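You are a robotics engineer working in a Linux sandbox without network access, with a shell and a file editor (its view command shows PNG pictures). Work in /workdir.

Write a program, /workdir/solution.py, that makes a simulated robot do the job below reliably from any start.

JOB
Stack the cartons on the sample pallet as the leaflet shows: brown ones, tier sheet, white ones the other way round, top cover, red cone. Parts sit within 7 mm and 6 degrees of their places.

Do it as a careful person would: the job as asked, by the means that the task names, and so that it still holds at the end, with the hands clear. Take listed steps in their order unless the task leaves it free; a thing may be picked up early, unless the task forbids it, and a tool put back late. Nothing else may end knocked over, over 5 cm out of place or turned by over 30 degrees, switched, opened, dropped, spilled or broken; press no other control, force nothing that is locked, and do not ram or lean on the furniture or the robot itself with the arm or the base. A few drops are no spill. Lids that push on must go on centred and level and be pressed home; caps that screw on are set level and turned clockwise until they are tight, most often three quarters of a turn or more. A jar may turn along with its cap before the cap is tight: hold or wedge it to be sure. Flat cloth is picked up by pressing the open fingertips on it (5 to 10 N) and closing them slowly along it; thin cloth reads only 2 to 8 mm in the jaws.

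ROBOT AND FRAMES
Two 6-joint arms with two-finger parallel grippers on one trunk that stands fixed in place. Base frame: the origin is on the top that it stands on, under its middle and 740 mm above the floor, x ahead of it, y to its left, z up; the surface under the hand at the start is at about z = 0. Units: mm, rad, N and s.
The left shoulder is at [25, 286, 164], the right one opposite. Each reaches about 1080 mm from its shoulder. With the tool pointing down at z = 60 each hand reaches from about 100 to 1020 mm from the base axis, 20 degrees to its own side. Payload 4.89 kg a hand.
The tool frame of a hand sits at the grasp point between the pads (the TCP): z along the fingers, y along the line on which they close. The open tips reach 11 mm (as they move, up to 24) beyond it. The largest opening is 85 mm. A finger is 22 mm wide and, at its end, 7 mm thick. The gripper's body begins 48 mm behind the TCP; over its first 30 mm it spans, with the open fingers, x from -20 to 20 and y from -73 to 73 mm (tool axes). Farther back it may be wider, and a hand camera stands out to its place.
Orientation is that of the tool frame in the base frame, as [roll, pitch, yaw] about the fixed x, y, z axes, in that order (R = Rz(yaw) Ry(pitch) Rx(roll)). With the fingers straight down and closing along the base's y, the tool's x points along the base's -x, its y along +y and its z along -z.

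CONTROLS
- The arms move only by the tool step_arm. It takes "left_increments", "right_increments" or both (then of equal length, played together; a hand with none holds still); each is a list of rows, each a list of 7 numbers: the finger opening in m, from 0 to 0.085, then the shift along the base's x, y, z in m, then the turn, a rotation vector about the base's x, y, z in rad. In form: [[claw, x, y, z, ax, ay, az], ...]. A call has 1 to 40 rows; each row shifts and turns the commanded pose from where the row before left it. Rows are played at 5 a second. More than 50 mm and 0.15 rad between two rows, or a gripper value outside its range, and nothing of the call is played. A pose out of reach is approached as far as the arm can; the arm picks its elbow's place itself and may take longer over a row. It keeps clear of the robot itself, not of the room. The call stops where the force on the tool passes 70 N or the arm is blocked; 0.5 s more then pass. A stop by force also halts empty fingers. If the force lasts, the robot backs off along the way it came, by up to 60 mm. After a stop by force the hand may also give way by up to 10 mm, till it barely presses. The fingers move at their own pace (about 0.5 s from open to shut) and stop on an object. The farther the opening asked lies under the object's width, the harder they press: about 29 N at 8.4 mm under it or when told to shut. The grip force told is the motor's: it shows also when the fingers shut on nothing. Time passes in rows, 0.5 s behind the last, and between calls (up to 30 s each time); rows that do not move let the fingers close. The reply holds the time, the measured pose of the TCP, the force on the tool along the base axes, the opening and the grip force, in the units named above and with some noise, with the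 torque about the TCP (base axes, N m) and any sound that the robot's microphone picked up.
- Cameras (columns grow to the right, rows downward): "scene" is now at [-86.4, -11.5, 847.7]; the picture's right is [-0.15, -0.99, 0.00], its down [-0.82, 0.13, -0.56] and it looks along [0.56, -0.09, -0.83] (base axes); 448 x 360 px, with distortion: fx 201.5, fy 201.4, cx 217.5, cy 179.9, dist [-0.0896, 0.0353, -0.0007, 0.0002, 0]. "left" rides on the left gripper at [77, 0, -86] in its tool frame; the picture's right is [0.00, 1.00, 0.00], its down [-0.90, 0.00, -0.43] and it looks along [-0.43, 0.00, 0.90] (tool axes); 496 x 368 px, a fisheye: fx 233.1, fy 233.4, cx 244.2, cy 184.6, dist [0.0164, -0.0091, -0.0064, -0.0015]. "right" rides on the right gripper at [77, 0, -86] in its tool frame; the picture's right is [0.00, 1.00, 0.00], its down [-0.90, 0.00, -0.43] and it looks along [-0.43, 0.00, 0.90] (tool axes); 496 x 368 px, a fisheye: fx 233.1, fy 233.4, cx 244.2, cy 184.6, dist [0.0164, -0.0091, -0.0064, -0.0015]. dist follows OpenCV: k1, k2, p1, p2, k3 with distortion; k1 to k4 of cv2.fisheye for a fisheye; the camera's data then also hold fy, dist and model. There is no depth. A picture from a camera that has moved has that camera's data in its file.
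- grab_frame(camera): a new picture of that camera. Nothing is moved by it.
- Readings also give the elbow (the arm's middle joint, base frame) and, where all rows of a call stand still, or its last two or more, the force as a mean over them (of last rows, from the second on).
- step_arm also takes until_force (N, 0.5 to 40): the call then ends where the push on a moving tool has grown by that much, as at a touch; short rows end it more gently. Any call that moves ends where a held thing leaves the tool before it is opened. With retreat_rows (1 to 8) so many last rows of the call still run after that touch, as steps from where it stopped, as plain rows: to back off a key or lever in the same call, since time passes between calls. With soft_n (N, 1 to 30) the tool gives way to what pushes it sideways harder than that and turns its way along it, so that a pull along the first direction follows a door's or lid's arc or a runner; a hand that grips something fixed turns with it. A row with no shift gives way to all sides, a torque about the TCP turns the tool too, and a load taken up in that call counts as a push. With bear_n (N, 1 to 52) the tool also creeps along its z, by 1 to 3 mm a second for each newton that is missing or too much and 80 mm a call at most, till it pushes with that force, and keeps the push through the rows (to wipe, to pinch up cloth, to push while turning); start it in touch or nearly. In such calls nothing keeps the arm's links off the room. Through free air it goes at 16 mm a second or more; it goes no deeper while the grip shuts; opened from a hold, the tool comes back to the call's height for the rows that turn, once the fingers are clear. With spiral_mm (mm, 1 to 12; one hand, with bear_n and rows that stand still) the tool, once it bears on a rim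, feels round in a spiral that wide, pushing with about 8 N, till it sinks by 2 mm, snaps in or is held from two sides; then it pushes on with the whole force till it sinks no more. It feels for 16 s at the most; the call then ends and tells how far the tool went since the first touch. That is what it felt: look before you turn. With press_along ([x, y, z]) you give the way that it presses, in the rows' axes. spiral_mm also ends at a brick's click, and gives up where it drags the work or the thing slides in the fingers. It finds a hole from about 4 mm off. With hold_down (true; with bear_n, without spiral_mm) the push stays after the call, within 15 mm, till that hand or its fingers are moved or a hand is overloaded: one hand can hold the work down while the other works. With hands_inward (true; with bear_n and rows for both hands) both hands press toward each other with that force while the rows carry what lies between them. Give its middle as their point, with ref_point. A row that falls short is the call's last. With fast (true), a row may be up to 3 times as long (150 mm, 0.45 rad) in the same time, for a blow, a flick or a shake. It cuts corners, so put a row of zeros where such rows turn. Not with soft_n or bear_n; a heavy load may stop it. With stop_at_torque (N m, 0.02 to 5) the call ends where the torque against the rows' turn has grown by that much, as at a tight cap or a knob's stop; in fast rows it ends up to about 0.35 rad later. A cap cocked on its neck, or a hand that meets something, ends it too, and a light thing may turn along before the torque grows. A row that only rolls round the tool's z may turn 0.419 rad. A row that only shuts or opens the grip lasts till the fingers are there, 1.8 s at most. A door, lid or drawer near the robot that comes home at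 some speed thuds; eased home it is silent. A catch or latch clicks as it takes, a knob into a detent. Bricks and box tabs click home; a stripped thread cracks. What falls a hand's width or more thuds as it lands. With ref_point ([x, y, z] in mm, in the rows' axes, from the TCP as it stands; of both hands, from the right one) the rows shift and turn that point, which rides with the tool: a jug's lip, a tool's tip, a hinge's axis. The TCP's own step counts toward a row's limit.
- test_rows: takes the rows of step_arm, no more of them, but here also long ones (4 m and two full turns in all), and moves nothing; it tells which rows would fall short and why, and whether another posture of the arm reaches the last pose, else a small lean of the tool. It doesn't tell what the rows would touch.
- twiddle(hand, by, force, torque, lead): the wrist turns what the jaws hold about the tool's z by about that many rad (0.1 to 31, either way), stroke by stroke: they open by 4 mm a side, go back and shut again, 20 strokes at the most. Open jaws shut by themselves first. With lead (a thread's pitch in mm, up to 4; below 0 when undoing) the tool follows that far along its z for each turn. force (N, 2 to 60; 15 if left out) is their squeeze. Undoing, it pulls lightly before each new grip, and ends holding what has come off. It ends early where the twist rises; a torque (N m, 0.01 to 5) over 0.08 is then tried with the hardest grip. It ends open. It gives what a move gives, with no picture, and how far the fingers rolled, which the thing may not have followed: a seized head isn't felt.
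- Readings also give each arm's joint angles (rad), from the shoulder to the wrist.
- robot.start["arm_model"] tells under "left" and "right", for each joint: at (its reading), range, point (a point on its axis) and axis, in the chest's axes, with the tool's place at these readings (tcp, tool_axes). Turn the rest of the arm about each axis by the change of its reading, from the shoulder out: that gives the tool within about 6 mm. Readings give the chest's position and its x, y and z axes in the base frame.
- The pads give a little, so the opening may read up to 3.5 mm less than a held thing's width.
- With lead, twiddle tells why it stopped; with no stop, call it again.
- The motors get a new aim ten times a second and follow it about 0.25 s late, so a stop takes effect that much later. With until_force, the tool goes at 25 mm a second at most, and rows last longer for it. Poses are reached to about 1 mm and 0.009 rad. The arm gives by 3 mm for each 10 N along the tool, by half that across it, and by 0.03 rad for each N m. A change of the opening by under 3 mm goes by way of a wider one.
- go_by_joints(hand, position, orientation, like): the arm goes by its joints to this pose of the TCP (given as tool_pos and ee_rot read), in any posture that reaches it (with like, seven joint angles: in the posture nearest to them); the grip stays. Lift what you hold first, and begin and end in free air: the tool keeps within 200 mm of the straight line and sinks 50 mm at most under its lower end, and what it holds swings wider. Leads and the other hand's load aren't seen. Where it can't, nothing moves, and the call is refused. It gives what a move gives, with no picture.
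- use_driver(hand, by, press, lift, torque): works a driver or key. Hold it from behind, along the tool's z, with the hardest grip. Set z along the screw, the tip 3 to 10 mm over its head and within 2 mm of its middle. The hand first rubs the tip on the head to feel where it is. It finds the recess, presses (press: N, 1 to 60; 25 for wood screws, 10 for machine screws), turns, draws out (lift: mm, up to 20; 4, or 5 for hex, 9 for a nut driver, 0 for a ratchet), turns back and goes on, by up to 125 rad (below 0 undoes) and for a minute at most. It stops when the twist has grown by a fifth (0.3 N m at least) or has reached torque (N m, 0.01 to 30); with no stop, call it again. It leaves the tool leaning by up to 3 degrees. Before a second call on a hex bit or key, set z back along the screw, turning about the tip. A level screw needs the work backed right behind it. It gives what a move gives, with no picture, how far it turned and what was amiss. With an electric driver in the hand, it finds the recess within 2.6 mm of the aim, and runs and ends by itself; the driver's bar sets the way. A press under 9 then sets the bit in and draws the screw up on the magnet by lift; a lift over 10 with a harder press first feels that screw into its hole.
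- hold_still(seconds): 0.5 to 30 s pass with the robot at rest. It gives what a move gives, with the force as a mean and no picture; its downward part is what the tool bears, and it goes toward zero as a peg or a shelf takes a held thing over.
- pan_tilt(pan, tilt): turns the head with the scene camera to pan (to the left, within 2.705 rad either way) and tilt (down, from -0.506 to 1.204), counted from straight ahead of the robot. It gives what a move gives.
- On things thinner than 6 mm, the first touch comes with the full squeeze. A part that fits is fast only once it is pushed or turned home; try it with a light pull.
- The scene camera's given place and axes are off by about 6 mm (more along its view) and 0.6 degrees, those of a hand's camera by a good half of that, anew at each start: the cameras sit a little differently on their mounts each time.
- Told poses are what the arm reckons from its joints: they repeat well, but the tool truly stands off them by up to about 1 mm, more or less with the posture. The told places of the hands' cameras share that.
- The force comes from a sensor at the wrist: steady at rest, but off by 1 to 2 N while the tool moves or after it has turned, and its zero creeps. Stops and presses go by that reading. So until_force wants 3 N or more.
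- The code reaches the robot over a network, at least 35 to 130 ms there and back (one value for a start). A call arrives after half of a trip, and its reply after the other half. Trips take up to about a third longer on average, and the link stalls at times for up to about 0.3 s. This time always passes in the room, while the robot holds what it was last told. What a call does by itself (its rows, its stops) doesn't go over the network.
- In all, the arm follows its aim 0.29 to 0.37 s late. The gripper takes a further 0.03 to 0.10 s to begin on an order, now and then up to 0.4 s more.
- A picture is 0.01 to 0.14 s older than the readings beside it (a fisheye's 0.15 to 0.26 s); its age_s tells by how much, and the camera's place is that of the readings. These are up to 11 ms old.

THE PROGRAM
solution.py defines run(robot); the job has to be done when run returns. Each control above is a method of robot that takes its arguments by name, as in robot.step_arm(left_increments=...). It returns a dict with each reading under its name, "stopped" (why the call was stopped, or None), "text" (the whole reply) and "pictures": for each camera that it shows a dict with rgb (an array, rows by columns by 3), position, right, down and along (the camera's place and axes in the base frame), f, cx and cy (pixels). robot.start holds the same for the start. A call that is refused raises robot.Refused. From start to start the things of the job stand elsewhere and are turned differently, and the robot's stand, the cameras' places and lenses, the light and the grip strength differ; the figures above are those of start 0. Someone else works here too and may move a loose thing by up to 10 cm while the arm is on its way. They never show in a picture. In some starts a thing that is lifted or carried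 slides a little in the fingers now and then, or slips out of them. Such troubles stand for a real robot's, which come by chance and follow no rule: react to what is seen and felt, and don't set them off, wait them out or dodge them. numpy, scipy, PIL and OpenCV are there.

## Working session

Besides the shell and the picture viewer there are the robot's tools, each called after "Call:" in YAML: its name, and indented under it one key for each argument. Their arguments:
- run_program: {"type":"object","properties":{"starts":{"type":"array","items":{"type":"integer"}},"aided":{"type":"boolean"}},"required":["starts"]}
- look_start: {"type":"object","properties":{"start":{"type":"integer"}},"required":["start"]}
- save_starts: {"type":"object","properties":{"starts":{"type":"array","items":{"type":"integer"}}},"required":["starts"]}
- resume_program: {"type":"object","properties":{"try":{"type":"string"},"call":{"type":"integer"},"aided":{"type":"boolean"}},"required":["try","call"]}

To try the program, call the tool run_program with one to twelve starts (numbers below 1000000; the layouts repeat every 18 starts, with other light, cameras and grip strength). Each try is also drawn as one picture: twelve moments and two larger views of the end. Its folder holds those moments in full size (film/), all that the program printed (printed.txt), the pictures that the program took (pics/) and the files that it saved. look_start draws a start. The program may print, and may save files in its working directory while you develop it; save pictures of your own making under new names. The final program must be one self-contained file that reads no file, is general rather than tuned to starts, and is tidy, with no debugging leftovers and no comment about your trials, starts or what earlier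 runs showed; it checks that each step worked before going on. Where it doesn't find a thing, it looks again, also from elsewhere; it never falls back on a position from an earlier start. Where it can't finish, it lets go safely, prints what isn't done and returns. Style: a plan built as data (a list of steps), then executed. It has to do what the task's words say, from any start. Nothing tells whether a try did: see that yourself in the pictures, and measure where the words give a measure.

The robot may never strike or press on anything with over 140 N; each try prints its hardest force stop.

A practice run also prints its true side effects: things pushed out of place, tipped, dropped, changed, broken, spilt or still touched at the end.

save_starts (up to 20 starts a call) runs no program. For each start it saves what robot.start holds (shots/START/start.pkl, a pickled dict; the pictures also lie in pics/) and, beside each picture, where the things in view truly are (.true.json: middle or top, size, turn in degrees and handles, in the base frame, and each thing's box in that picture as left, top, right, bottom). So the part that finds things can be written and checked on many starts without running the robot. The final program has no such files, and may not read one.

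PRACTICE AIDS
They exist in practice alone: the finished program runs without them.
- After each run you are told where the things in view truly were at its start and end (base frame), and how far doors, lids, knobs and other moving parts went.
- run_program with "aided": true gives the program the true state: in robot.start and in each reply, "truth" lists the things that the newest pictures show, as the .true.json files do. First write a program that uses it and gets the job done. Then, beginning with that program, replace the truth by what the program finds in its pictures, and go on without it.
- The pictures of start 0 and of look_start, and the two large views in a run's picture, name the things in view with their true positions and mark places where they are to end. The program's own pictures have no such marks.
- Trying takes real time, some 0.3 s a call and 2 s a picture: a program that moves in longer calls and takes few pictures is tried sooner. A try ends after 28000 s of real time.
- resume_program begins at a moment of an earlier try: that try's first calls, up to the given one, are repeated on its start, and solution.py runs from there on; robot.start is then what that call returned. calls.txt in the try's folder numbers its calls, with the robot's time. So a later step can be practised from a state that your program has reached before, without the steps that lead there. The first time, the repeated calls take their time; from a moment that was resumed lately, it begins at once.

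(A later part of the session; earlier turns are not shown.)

View /workdir/dev/s0_scene.png

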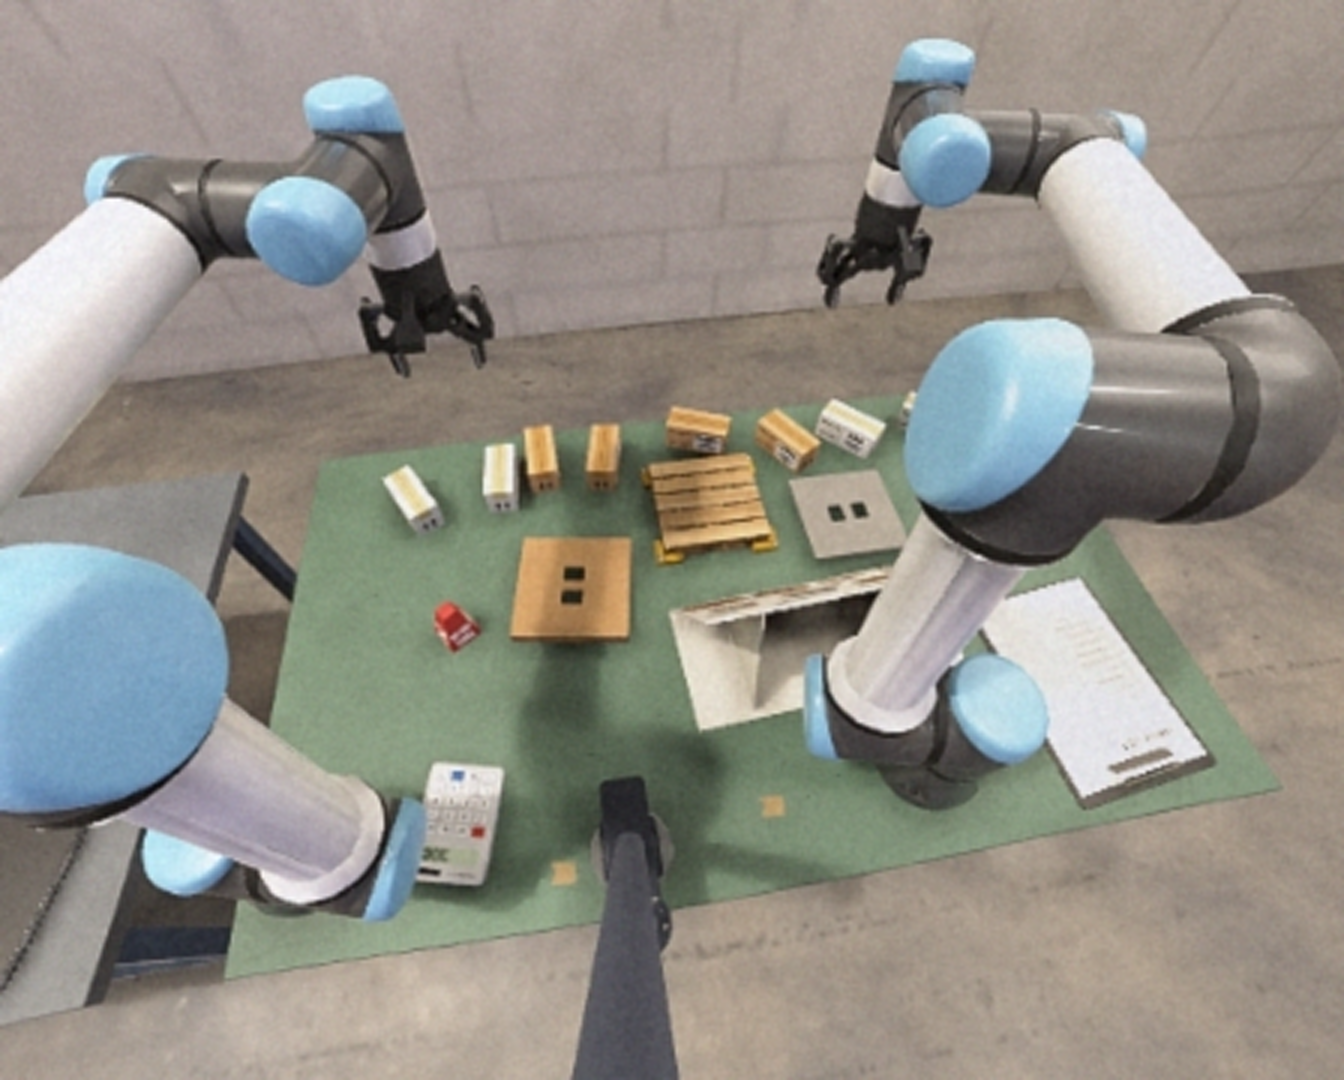

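View /workdir/dev/m0.png

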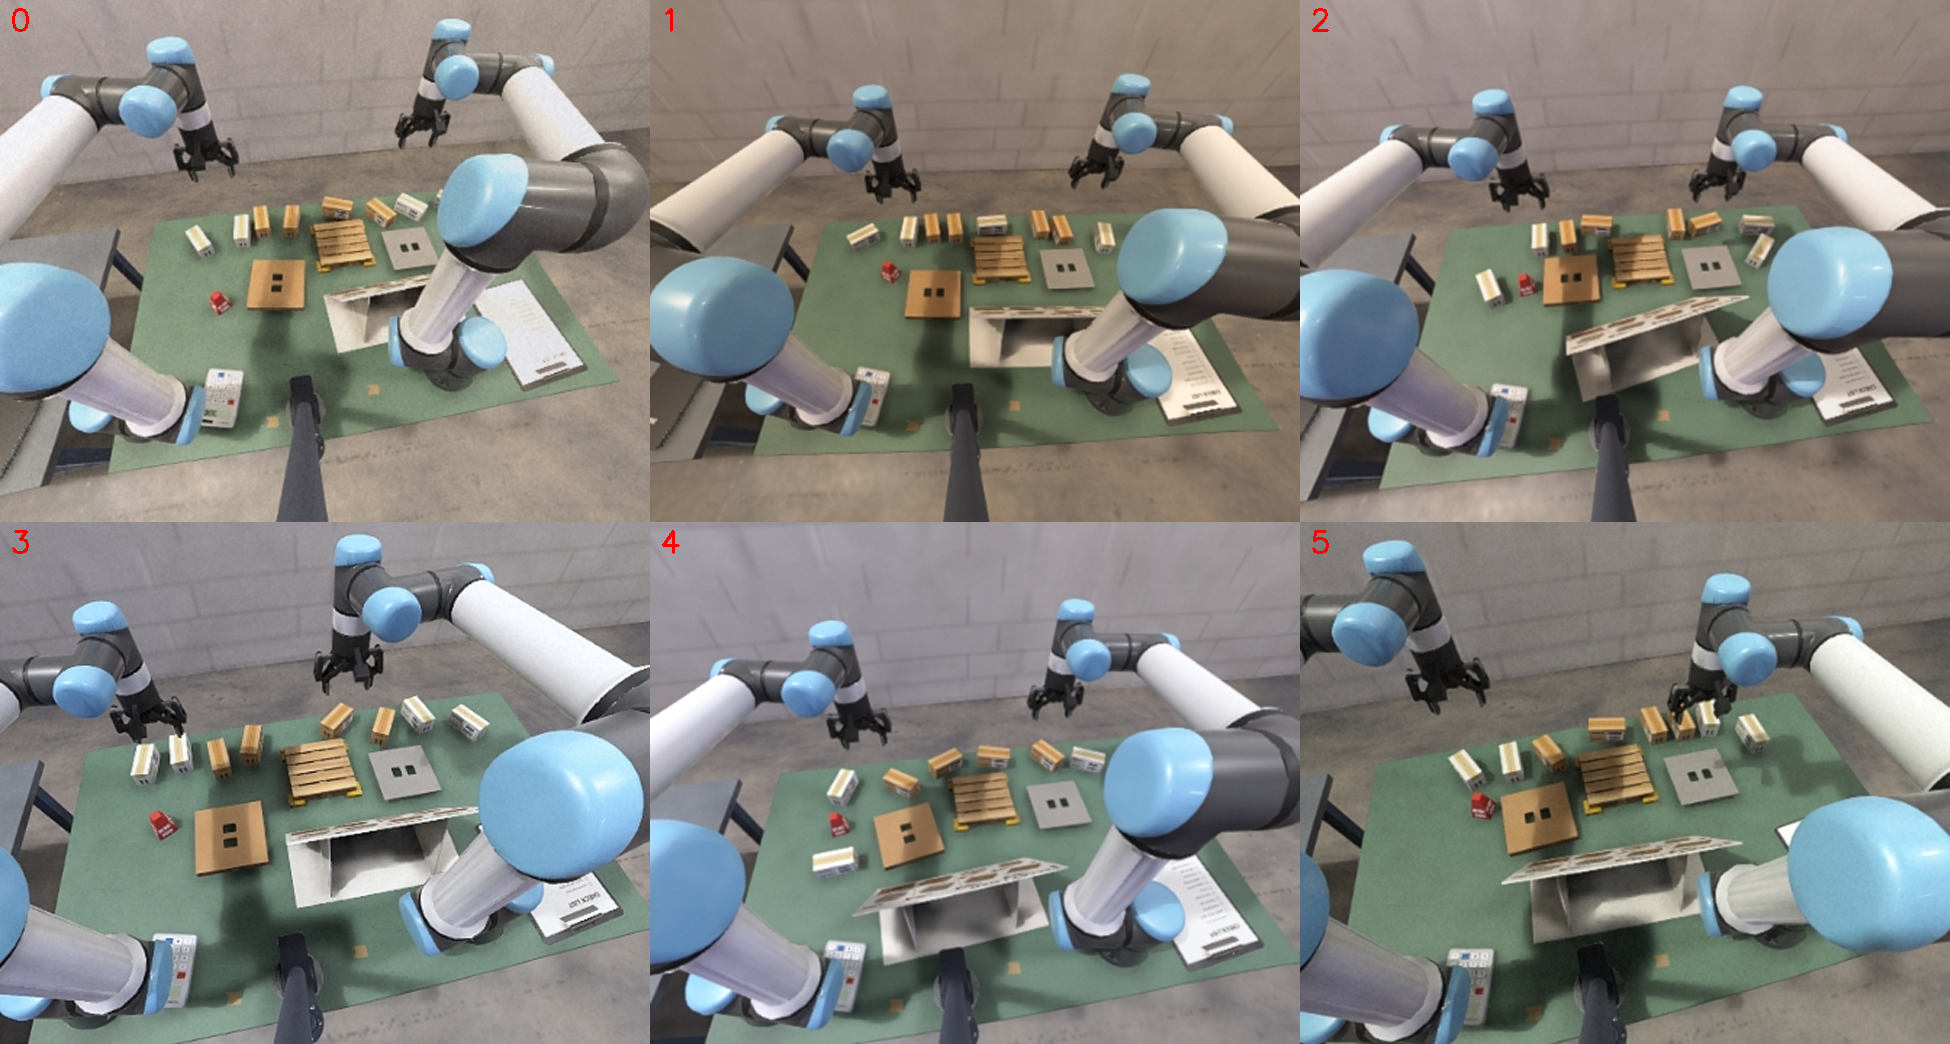

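View /workdir/dev/m1.png

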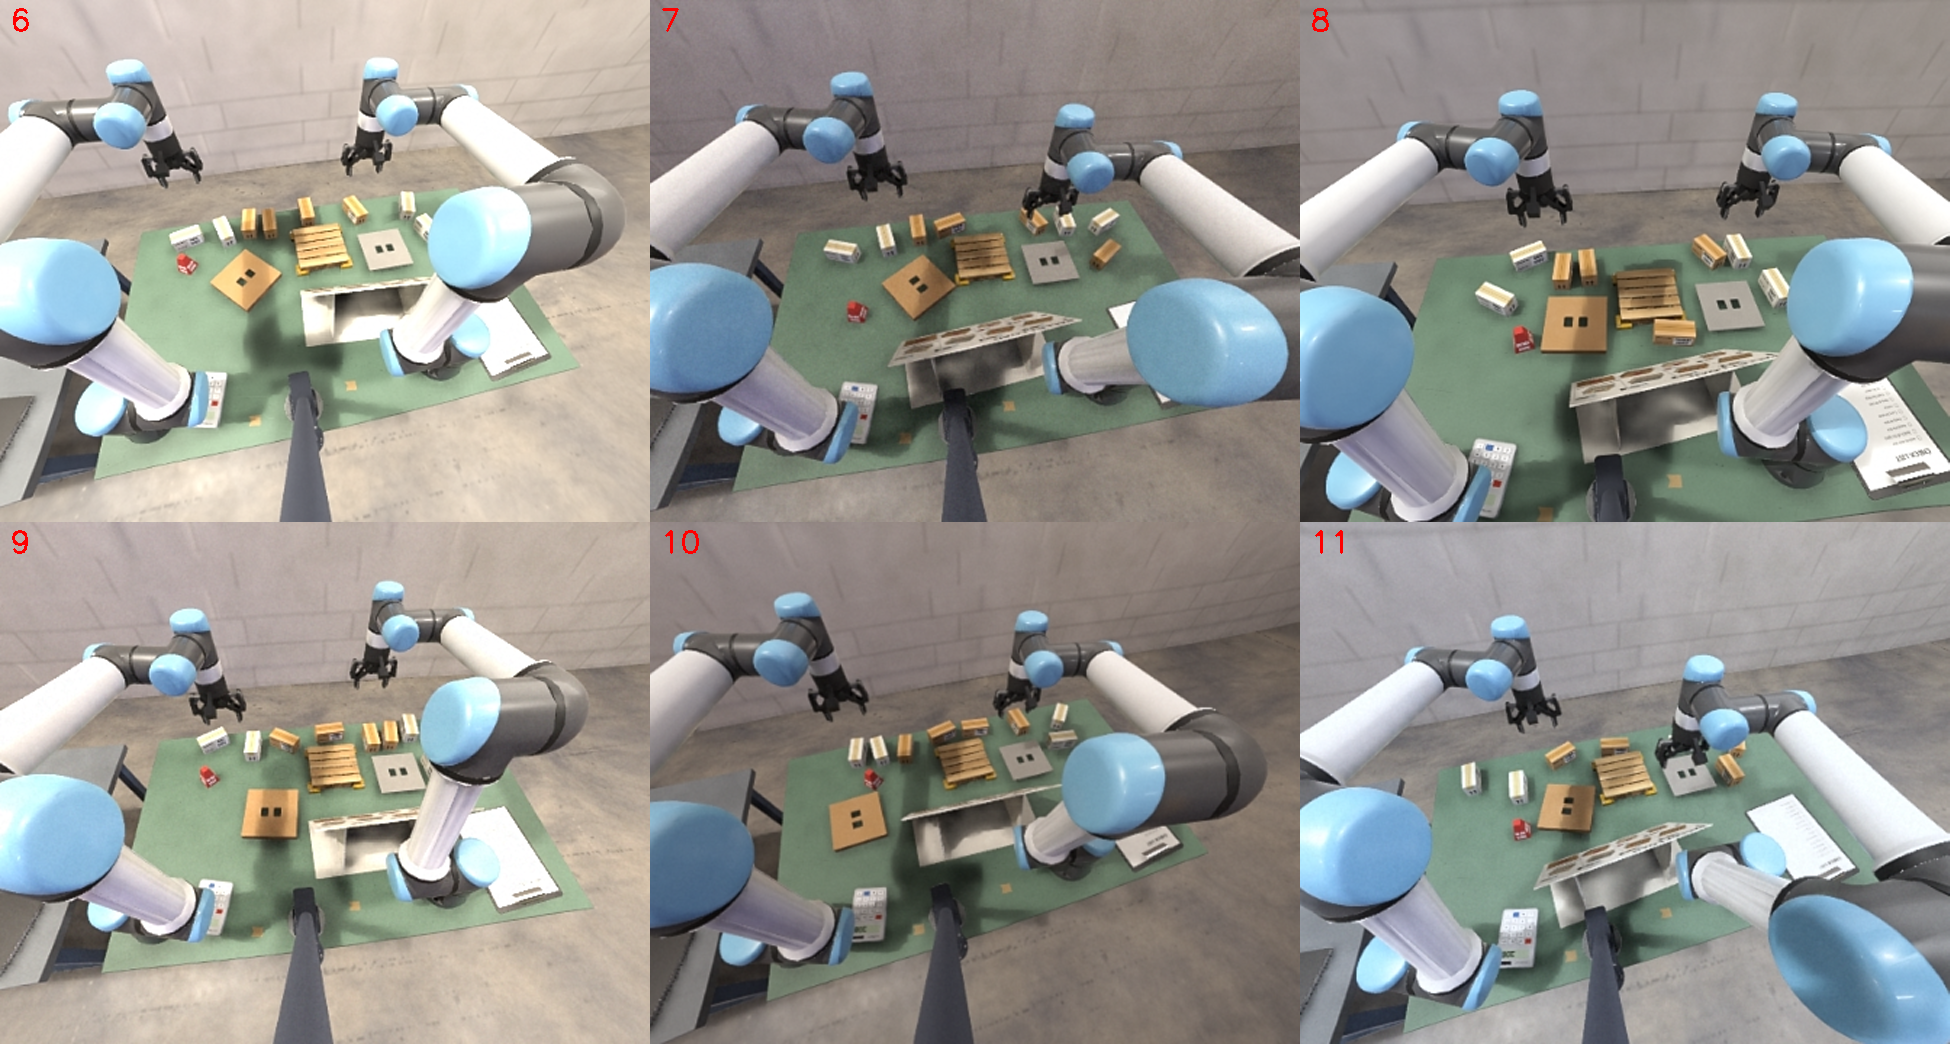

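View /workdir/dev/m2.png

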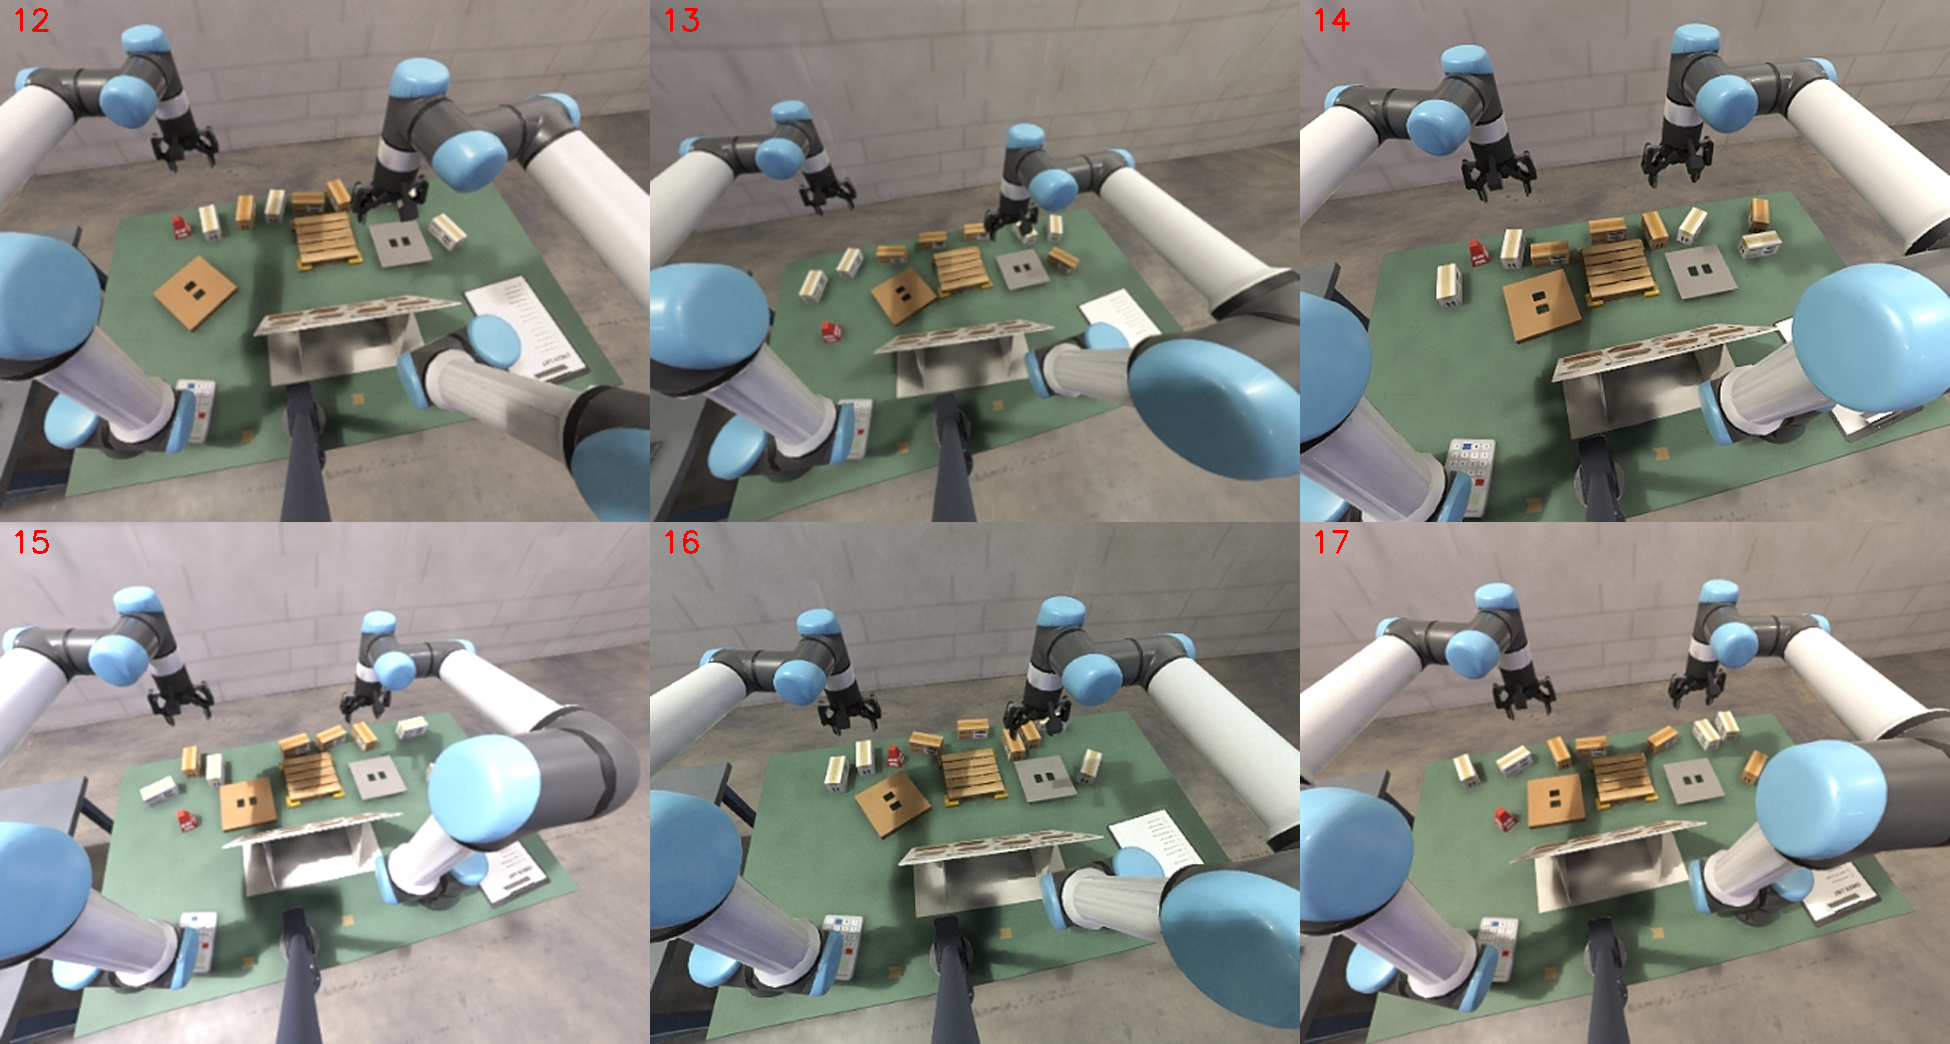

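View /workdir/dev/s0_left.png

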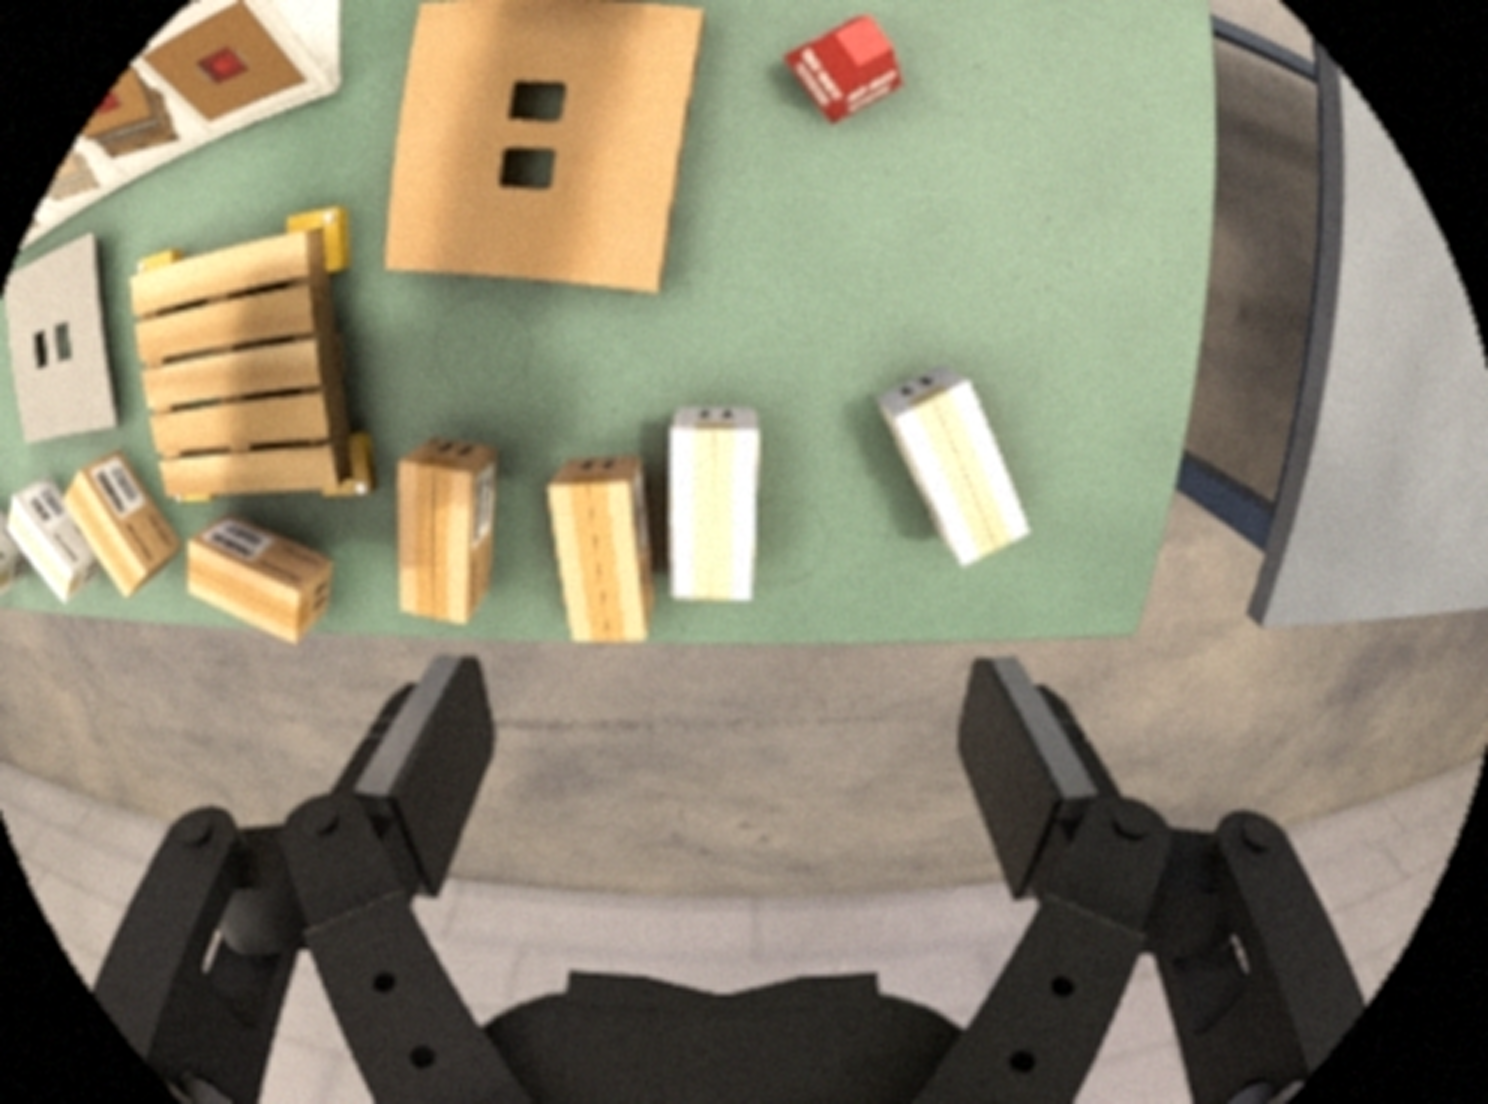

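```bash
cd /workdir; cat > solution.py <<'E'
import numpy as np, pickle
from scipy.spatial.transform import Rotation as Rot

def down(yaw, pitch=0.0):
    # tool x points along yaw; tool z down, leaned by pitch about tool y
    R = Rot.from_euler('z', yaw).as_matrix() @ np.diag([1., -1., -1.])
    return R @ Rot.from_euler('y', pitch).as_matrix()

def run(robot):
    st = dict(robot.start)
    print(st.keys())
    T = {t['name']: t for t in st['truth']['things']} if isinstance(st['truth'], dict) else {t['name']: t for t in st['truth']}
    print(st['truth'])
    def move(hand, p, R, op=85):
        p0 = np.array(st[hand+'_tool_pos']); R0 = Rot.from_euler('xyz', st[hand+'_ee_rot'])
        d = np.array(p)-p0; w = (Rot.from_matrix(R)*R0.inv()).as_rotvec()
        n = int(max(1, np.ceil(np.linalg.norm(d)/40), np.ceil(np.linalg.norm(w)/0.14)))
        r = robot.step_arm(**{hand+'_increments': [[op/1000, *(d/n/1000), *(w/n)]]*n})
        st.update(r)
        print(r['text']); print(list(r.get('pictures', {})))
        return r
    L = T.get('leaflet', {'centre':[220,-150,133],'yaw':90})
    c = np.array(L['centre']); a = np.radians(L['yaw']-90)
    n = np.array([np.cos(a), np.sin(a), 0]); s = np.array([-np.sin(a), np.cos(a), 0])
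    move('right', [520, -330, 350], down(np.radians(90)))
    move('right', [520, -330, 350], down(np.radians(30)))
    pics = []
    for off, d, z in [(0, 110, 250), (-105, 30, 235), (0,30,235), (105, 30, 235), (105, 90, 135), (0,90,135), (-105, 90, 135)]:
        p = c + n*d + s*off; p[2] = z
        move('right', p, down(a, -np.radians(30)))
        r = robot.grab_frame(camera='right')
        print(r['text'])
        pics.append(r['pictures']['right'])
    pickle.dump(pics, open('leaf.pkl', 'wb'))
E
```

```text
(no output)
```

Call:
run_program:
  starts: [1]
  aided: true

```text
start 1: the program ran to its end; ended at 15 s after 16 calls; force stops 0; side effects: none; picture: runs/003_start1/film.png
truly, at the start (base frame, mm): pourer carton middle [667.0, -325.0, 28.0], turned 0.0 degrees; pourer carton middle [663.0, 9.0, 28.0], turned -175.0 degrees; pourer carton middle [636.0, -405.0, 28.0], turned -176.0 degrees; pourer carton middle [665.0, 96.0, 28.0], turned -173.0 degrees; seal carton middle [651.0, 184.0, 28.0], turned 177.0 degrees; seal carton middle [673.0, -137.0, 28.0], turned 95.0 degrees; seal carton middle [630.0, 358.0, 28.0], turned 124.0 degrees; seal carton middle [592.0, -565.0, 28.0], turned 170.0 degrees; small tier sheet middle [465.0, -385.0, 20.0], turned 90.0 degrees; top cover middle [385.0, 85.0, 12.0], turned 87.0 degrees; warning cone middle [475.0, 241.0, 35.0], turned -122.0 degrees; sample pallet middle [520.0, -150.0, 18.0], turned 90.0 degrees; leaflet middle [228.0, -238.0, 133.0], turned 88.0 degrees
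truly, at the end (base frame, mm): pourer carton middle [667.0, -325.0, 28.0], turned 0.0 degrees; pourer carton middle [663.0, 9.0, 28.0], turned -175.0 degrees; pourer carton middle [636.0, -405.0, 28.0], turned -176.0 degrees; pourer carton middle [665.0, 96.0, 28.0], turned -173.0 degrees; seal carton middle [651.0, 184.0, 28.0], turned 177.0 degrees; seal carton middle [673.0, -137.0, 28.0], turned 95.0 degrees; seal carton middle [630.0, 358.0, 28.0], turned 124.0 degrees; seal carton middle [592.0, -565.0, 28.0], turned 170.0 degrees; small tier sheet middle [465.0, -385.0, 20.0], turned 90.0 degrees; top cover middle [385.0, 85.0, 12.0], turned 87.0 degrees; warning cone middle [475.0, 241.0, 35.0], turned -122.0 degrees; leaflet middle [228.0, -238.0, 133.0], turned 88.0 degrees; sample pallet middle [520.0, -150.0, 18.0], turned 90.0 degrees; clipboard middle [120.0, -650.0, 9.0], turned 96.0 degrees
0.1
left_joint angles: [0.236, 0.072, 0.0, 1.607, 1.681, 1.571, 0.236]
left_elbow: [88.0, 405.9, 588.0]
right_tool_pos: [256.2, -314.6, 232.9]
right_ee_rot: [-3.122, 0.522, -0.021]
right_contact_force: [-1.0, -1.0, 2.3]
right_torque: [0.1, -0.32, -0.12]
right_opening: 85.1
right_gripper_force: 0.0
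right_joint angles: [-0.115, -0.414, 0.0, 2.14, 1.204, 1.599, 3.06]
right_elbow: [-108.7, -392.9, 553.1]
right hand out of reach, approached as far as the arm can: row 1 (row 1: joint 6 at its end (1 is at the shoulder); short by 33.0 mm and 0.0 rad)
right joints allow a turn about the tool's z of: [0.0, -6.109]
chest position: [0.1, -0.0, 164.2]
chest axes: [[1.0, 0.0, 0.0], [0.0, 1.0, 0.0], [0.0, 0.0, 1.0]]
head pan, tilt: [-0.044, 0.956]
[]
taken
clock: 13.4
left_tool_pos: [534.9, 167.9, 303.3]
left_ee_rot: [-3.14, 0.002, 3.14]
left_contact_force: [0.0, 0.9, -0.3]
left_torque: [-0.13, 0.0, 0.0]
left_opening: 85.1
left_gripper_force: 0.0
left_joint angles: [0.236, 0.072, 0.0, 1.607, 1.681, 1.571, 0.236]
left_elbow: [88.0, 405.9, 588.0]
right_tool_pos: [261.1, -310.9, 225.0]
right_ee_rot: [-3.112, 0.522, -0.007]
right_contact_force: [-1.7, -0.6, 2.1]
right_torque: [0.05, -0.39, -0.09]
right_opening: 85.1
right_gripper_force: 0.0
right_joint angles: [-0.105, -0.393, 0.0, 2.149, 1.232, 1.59, 3.058]
right_elbow: [-101.0, -396.0, 557.0]
right hand out of reach, approached as far as the arm can: row 1 (row 1: joint 6 at its end (1 is at the shoulder); short by 24.0 mm and 0.017 rad)
right joints allow a turn about the tool's z of: [0.0, -6.109]
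chest position: [0.1, -0.0, 164.2]
chest axes: [[1.0, 0.0, 0.0], [0.0, 1.0, 0.0], [0.0, 0.0, 1.0]]
head pan, tilt: [-0.044, 0.956]
[]
taken
clock: 14.9
left_tool_pos: [534.9, 167.9, 303.4]
left_ee_rot: [-3.14, 0.002, 3.14]
left_contact_force: [-0.1, 0.6, -0.2]
left_torque: [-0.07, -0.01, 0.0]
left_opening: 85.1
left_gripper_force: 0.0
left_joint angles: [0.236, 0.072, 0.0, 1.607, 1.681, 1.571, 0.236]
left_elbow: [88.0, 405.9, 588.0]
right_tool_pos: [313.4, -345.8, 135.1]
right_ee_rot: [3.138, 0.527, -0.035]
right_contact_force: [-1.7, -0.7, 1.9]
right_torque: [0.06, -0.37, -0.08]
right_opening: 85.1
right_gripper_force: 0.1
right_joint angles: [-0.173, -0.173, 0.0, 2.244, 1.55, 1.642, 3.023]
right_elbow: [-11.0, -400.0, 583.2]
right joints allow a turn about the tool's z of: [0.0, -5.934]
chest position: [0.1, -0.0, 164.2]
chest axes: [[1.0, 0.0, 0.0], [0.0, 1.0, 0.0], [0.0, 0.0, 1.0]]
head pan, tilt: [-0.044, 0.956]
[]
taken
```

```bash
cd /workdir; ls -R runs/003_start1 | head -70; head -c 3500 runs/003_start1/printed.txt | tail -c 3400 | cut -c1-600; cat runs/003_start1/calls.txt | cut -c1-200; python3 -c "
import pickle,cv2,numpy as np
P=pickle.load(open('runs/003_start1/leaf.pkl','rb'))
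for i,p in enumerate(P):
    cv2.imwrite(f'dev/leaf{i}.png',cv2.resize(p['rgb'][::-1,::-1,::-1],None,fx=3,fy=3,interpolation=cv2.INTER_CUBIC))
"
```

```text
runs/003_start1:
calls.txt
film
film.png
leaf.pkl
pics
printed.txt
solution.py

runs/003_start1/film:
00_0s.png
01_0s.png
02_6s.png
03_6s.png
04_6s.png
05_6s.png
06_11s.png
07_11s.png
08_11s.png
09_11s.png
10_15s.png
11_15s.png

runs/003_start1/pics:
000_left.json
000_left.png
000_right.json
000_right.png
000_scene.json
000_scene.png
005_right.json
005_right.png
007_right.json
007_right.png
009_right.json
009_right.png
012_right.json
012_right.png
014_right.json
014_right.png
016_right.json
016_right.png
018_right.json
018_right.png
orque', 'left_opening', 'left_gripper_force', 'left_joint angles', 'left_elbow', 'right_tool_pos', 'right_ee_rot', 'right_contact_force', 'right_torque', 'right_opening', 'right_gripper_force', 'right_joint angles', 'right_elbow', 'chest position', 'chest axes', 'head pan, tilt', 'truth', 'pictures', 'arm_model'])
[{'name': 'pourer carton', 'centre': [667.0, -325.0, 28.0], 'size': [110.0, 50.0, 55.0], 'yaw': 0.0, 'tilt': 0, 'foot_top_z': [0.0, 55.0]}, {'name': 'pourer carton', 'centre': [663.0, 9.0, 28.0], 'size': [110.0, 50.0, 55.0], 'yaw': -175.0, 'tilt': 0, 'foot_top_z': [0.0, 55.0]}, {'name': 'pourer carton', 'centre': [636.0, -405.0, 28.0], 'size': [110.0, 50.0, 55.0], 'yaw': -176.0, 'tilt': 0, 'foot_top_z': [0.0, 55.0]}, {'name': 'pourer carton', 'centre': [665.0, 96.0, 28.0], 'size': [110.0, 50.0, 55.0], 'yaw': -173.0, 'tilt': 0, 'foot_top_z': [0.0, 55.0]}, {'name': 'seal carton', 'centre': [651.
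clock: 3.2
left_tool_pos: [534.9, 167.9, 303.3]
left_ee_rot: [-3.14, 0.0, 3.14]
left_contact_force: [0.1, 0.3, 0.0]
left_torque: [-0.04, 0.02, 0.01]
left_opening: 85.1
left_gripper_force: 0.1
left_joint angles: [0.236, 0.072, 0.0, 1.607, 1.681, 1.571, 0.236]
left_elbow: [88.0, 405.9, 588.0]
right_tool_pos: [520.5, -329.5, 349.6]
right_ee_rot: [-3.14, 0.004, 1.571]
right_contact_force: [-1.5, -0.7, 1.2]
right_torque: [0.09, -0.2, -0.05]
right_opening: 85.1
right_gripper_force: 0.1
right_joint angles: [-0.094, -0.098, 0.0, 1.656, 1.557, 1.574, 1.478]
right_elbow: [19.0, -408.9, 586.9]
right joints allow a turn about the tool's z of: [1.571, -4.538]
chest position: [0.1, -0.0, 164.2]
chest axes: [[1.0, 0.0, 0.0], [0.0, 1.0, 0.0], [0.0, 0.0, 1.0]]
head pan, tilt: [-0.044, 0.956]
[]
clock: 5.5
left_tool_pos: [534.9, 167.9, 303.3]
left_ee_rot: [-3.14, 0.0, 3.14]
left_contact_force: [0.2, 0.5, 0.0]
left_torque: [-0.06, 0.03, 0.01]
left_opening: 85.1
left_gripper_force: 0.1
left_joint angles: [0.236, 0.072, 0.0, 1.607, 1.681, 1.571, 0.236]
left_elbow: [88.0, 405.9, 588.0]
right_tool_pos: [519.6, -330.0, 349.8]
right_ee_rot: [3.14, 0.0, 0.526]
right_contact_force: [-2.5, -0.8, 1.7]
right_torque: [0.07, -0.33, -0.04]
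right_opening: 85.1
right_gripper_force: 0.0
r
1 3.2 s step_arm
2 5.5 s step_arm
3 7.3 s step_arm
4 7.4 s grab_frame
5 9.2 s step_arm
6 9.3 s grab_frame
7 10.2 s step_arm
8 10.3 s grab_frame
9 11.3 s step_arm
10 11.4 s grab_frame
11 12.4 s step_arm
12 12.5 s grab_frame
13 13.4 s step_arm
14 13.5 s grab_frame
15 14.9 s step_arm
16 15.0 s grab_frame
```

View /workdir/runs/003_start1/film.png

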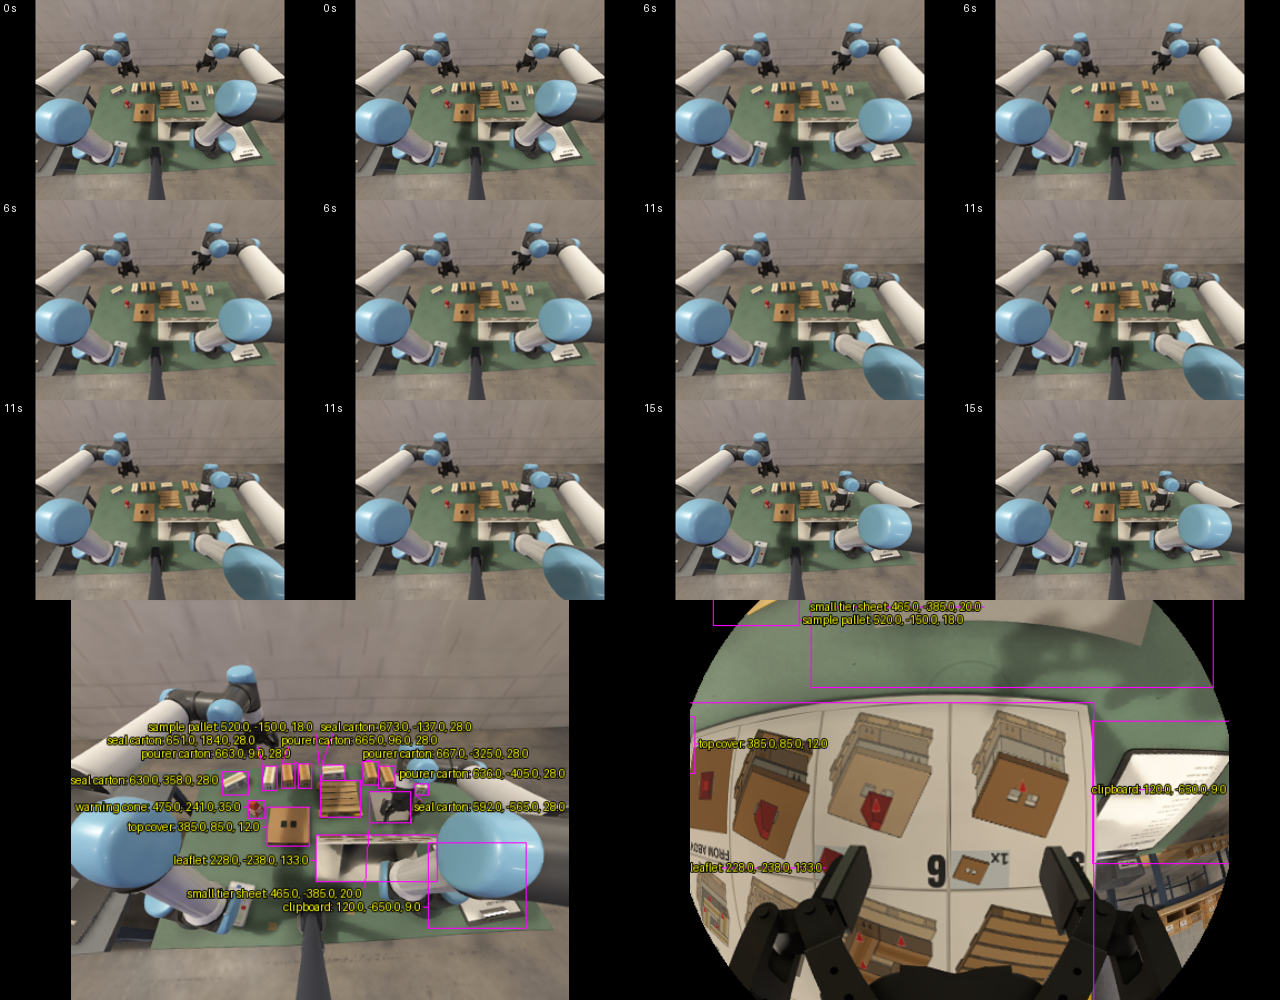

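View /workdir/dev/leaf0.png

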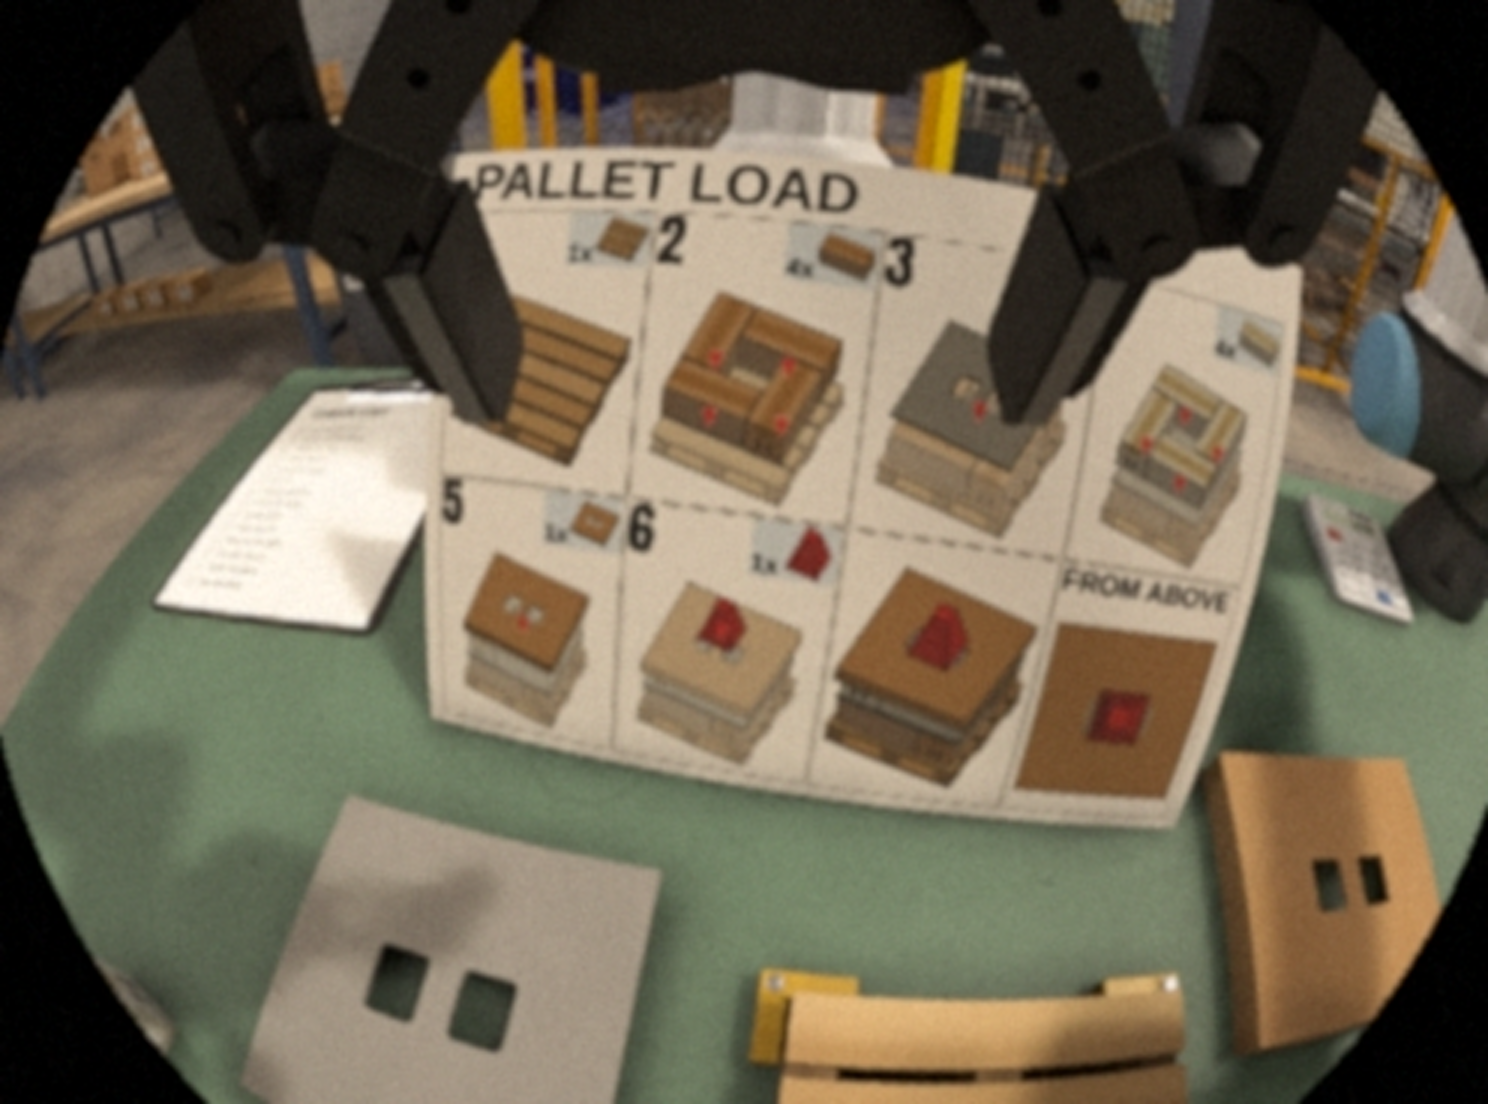

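```bash
cd /workdir; cat > dev/cam.py <<'E'
import numpy as np, cv2
def project(pic, P):
    P=np.asarray(P,float); d=P-np.asarray(pic['position'])
    x=d@np.asarray(pic['right']); y=d@np.asarray(pic['down']); z=d@np.asarray(pic['along'])
    k=pic['dist']
    if pic['model']=='fisheye':
        r=np.hypot(x,y)+1e-9; t=np.arctan2(r,z); t2=t*t
        s=t*(1+t2*(k[0]+t2*(k[1]+t2*(k[2]+t2*k[3]))))/r
        u,v=x*s,y*s
    else:
        x,y=x/z,y/z; r2=x*x+y*y; g=1+r2*(k[0]+r2*(k[1]+r2*k[4]))
        u=x*g+2*k[2]*x*y+k[3]*(r2+2*x*x); v=y*g+k[2]*(r2+2*y*y)+2*k[3]*x*y
    return np.stack([pic['f']*u+pic['cx'],pic['fy']*v+pic['cy']],-1)
def plane(pic,o,u,v,ru,rv,res):
    U,V=np.meshgrid(np.arange(ru[0],ru[1],res),np.arange(rv[0],rv[1],res))
    P=np.asarray(o)+U[...,None]*np.asarray(u)+V[...,None]*np.asarray(v)
    q=project(pic,P).astype(np.float32)
    return cv2.remap(pic['rgb'],q[...,0],q[...,1],cv2.INTER_CUBIC)
E
python3 -c "
import pickle,cv2,numpy as np,sys
sys.path.insert(0,'dev')
from cam import *
P=pickle.load(open('runs/003_start1/leaf.pkl','rb'))
a=np.radians(-2);n=np.array([np.cos(a),np.sin(a),0]);s=np.array([-n[1],n[0],0])
t=np.radians(60)
up=-n*np.cos(t)+np.array([0,0,np.sin(t)])
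ims=[plane(P[i],[240,-238,133],s,-up,(-230,230),(-170,170),0.5) for i in (1,2,3,5)]
cv2.imwrite('dev/t.png',np.vstack([np.hstack(ims[:2]),np.hstack(ims[2:])])[:,:,::-1])
"
```

```text
(no output)
```

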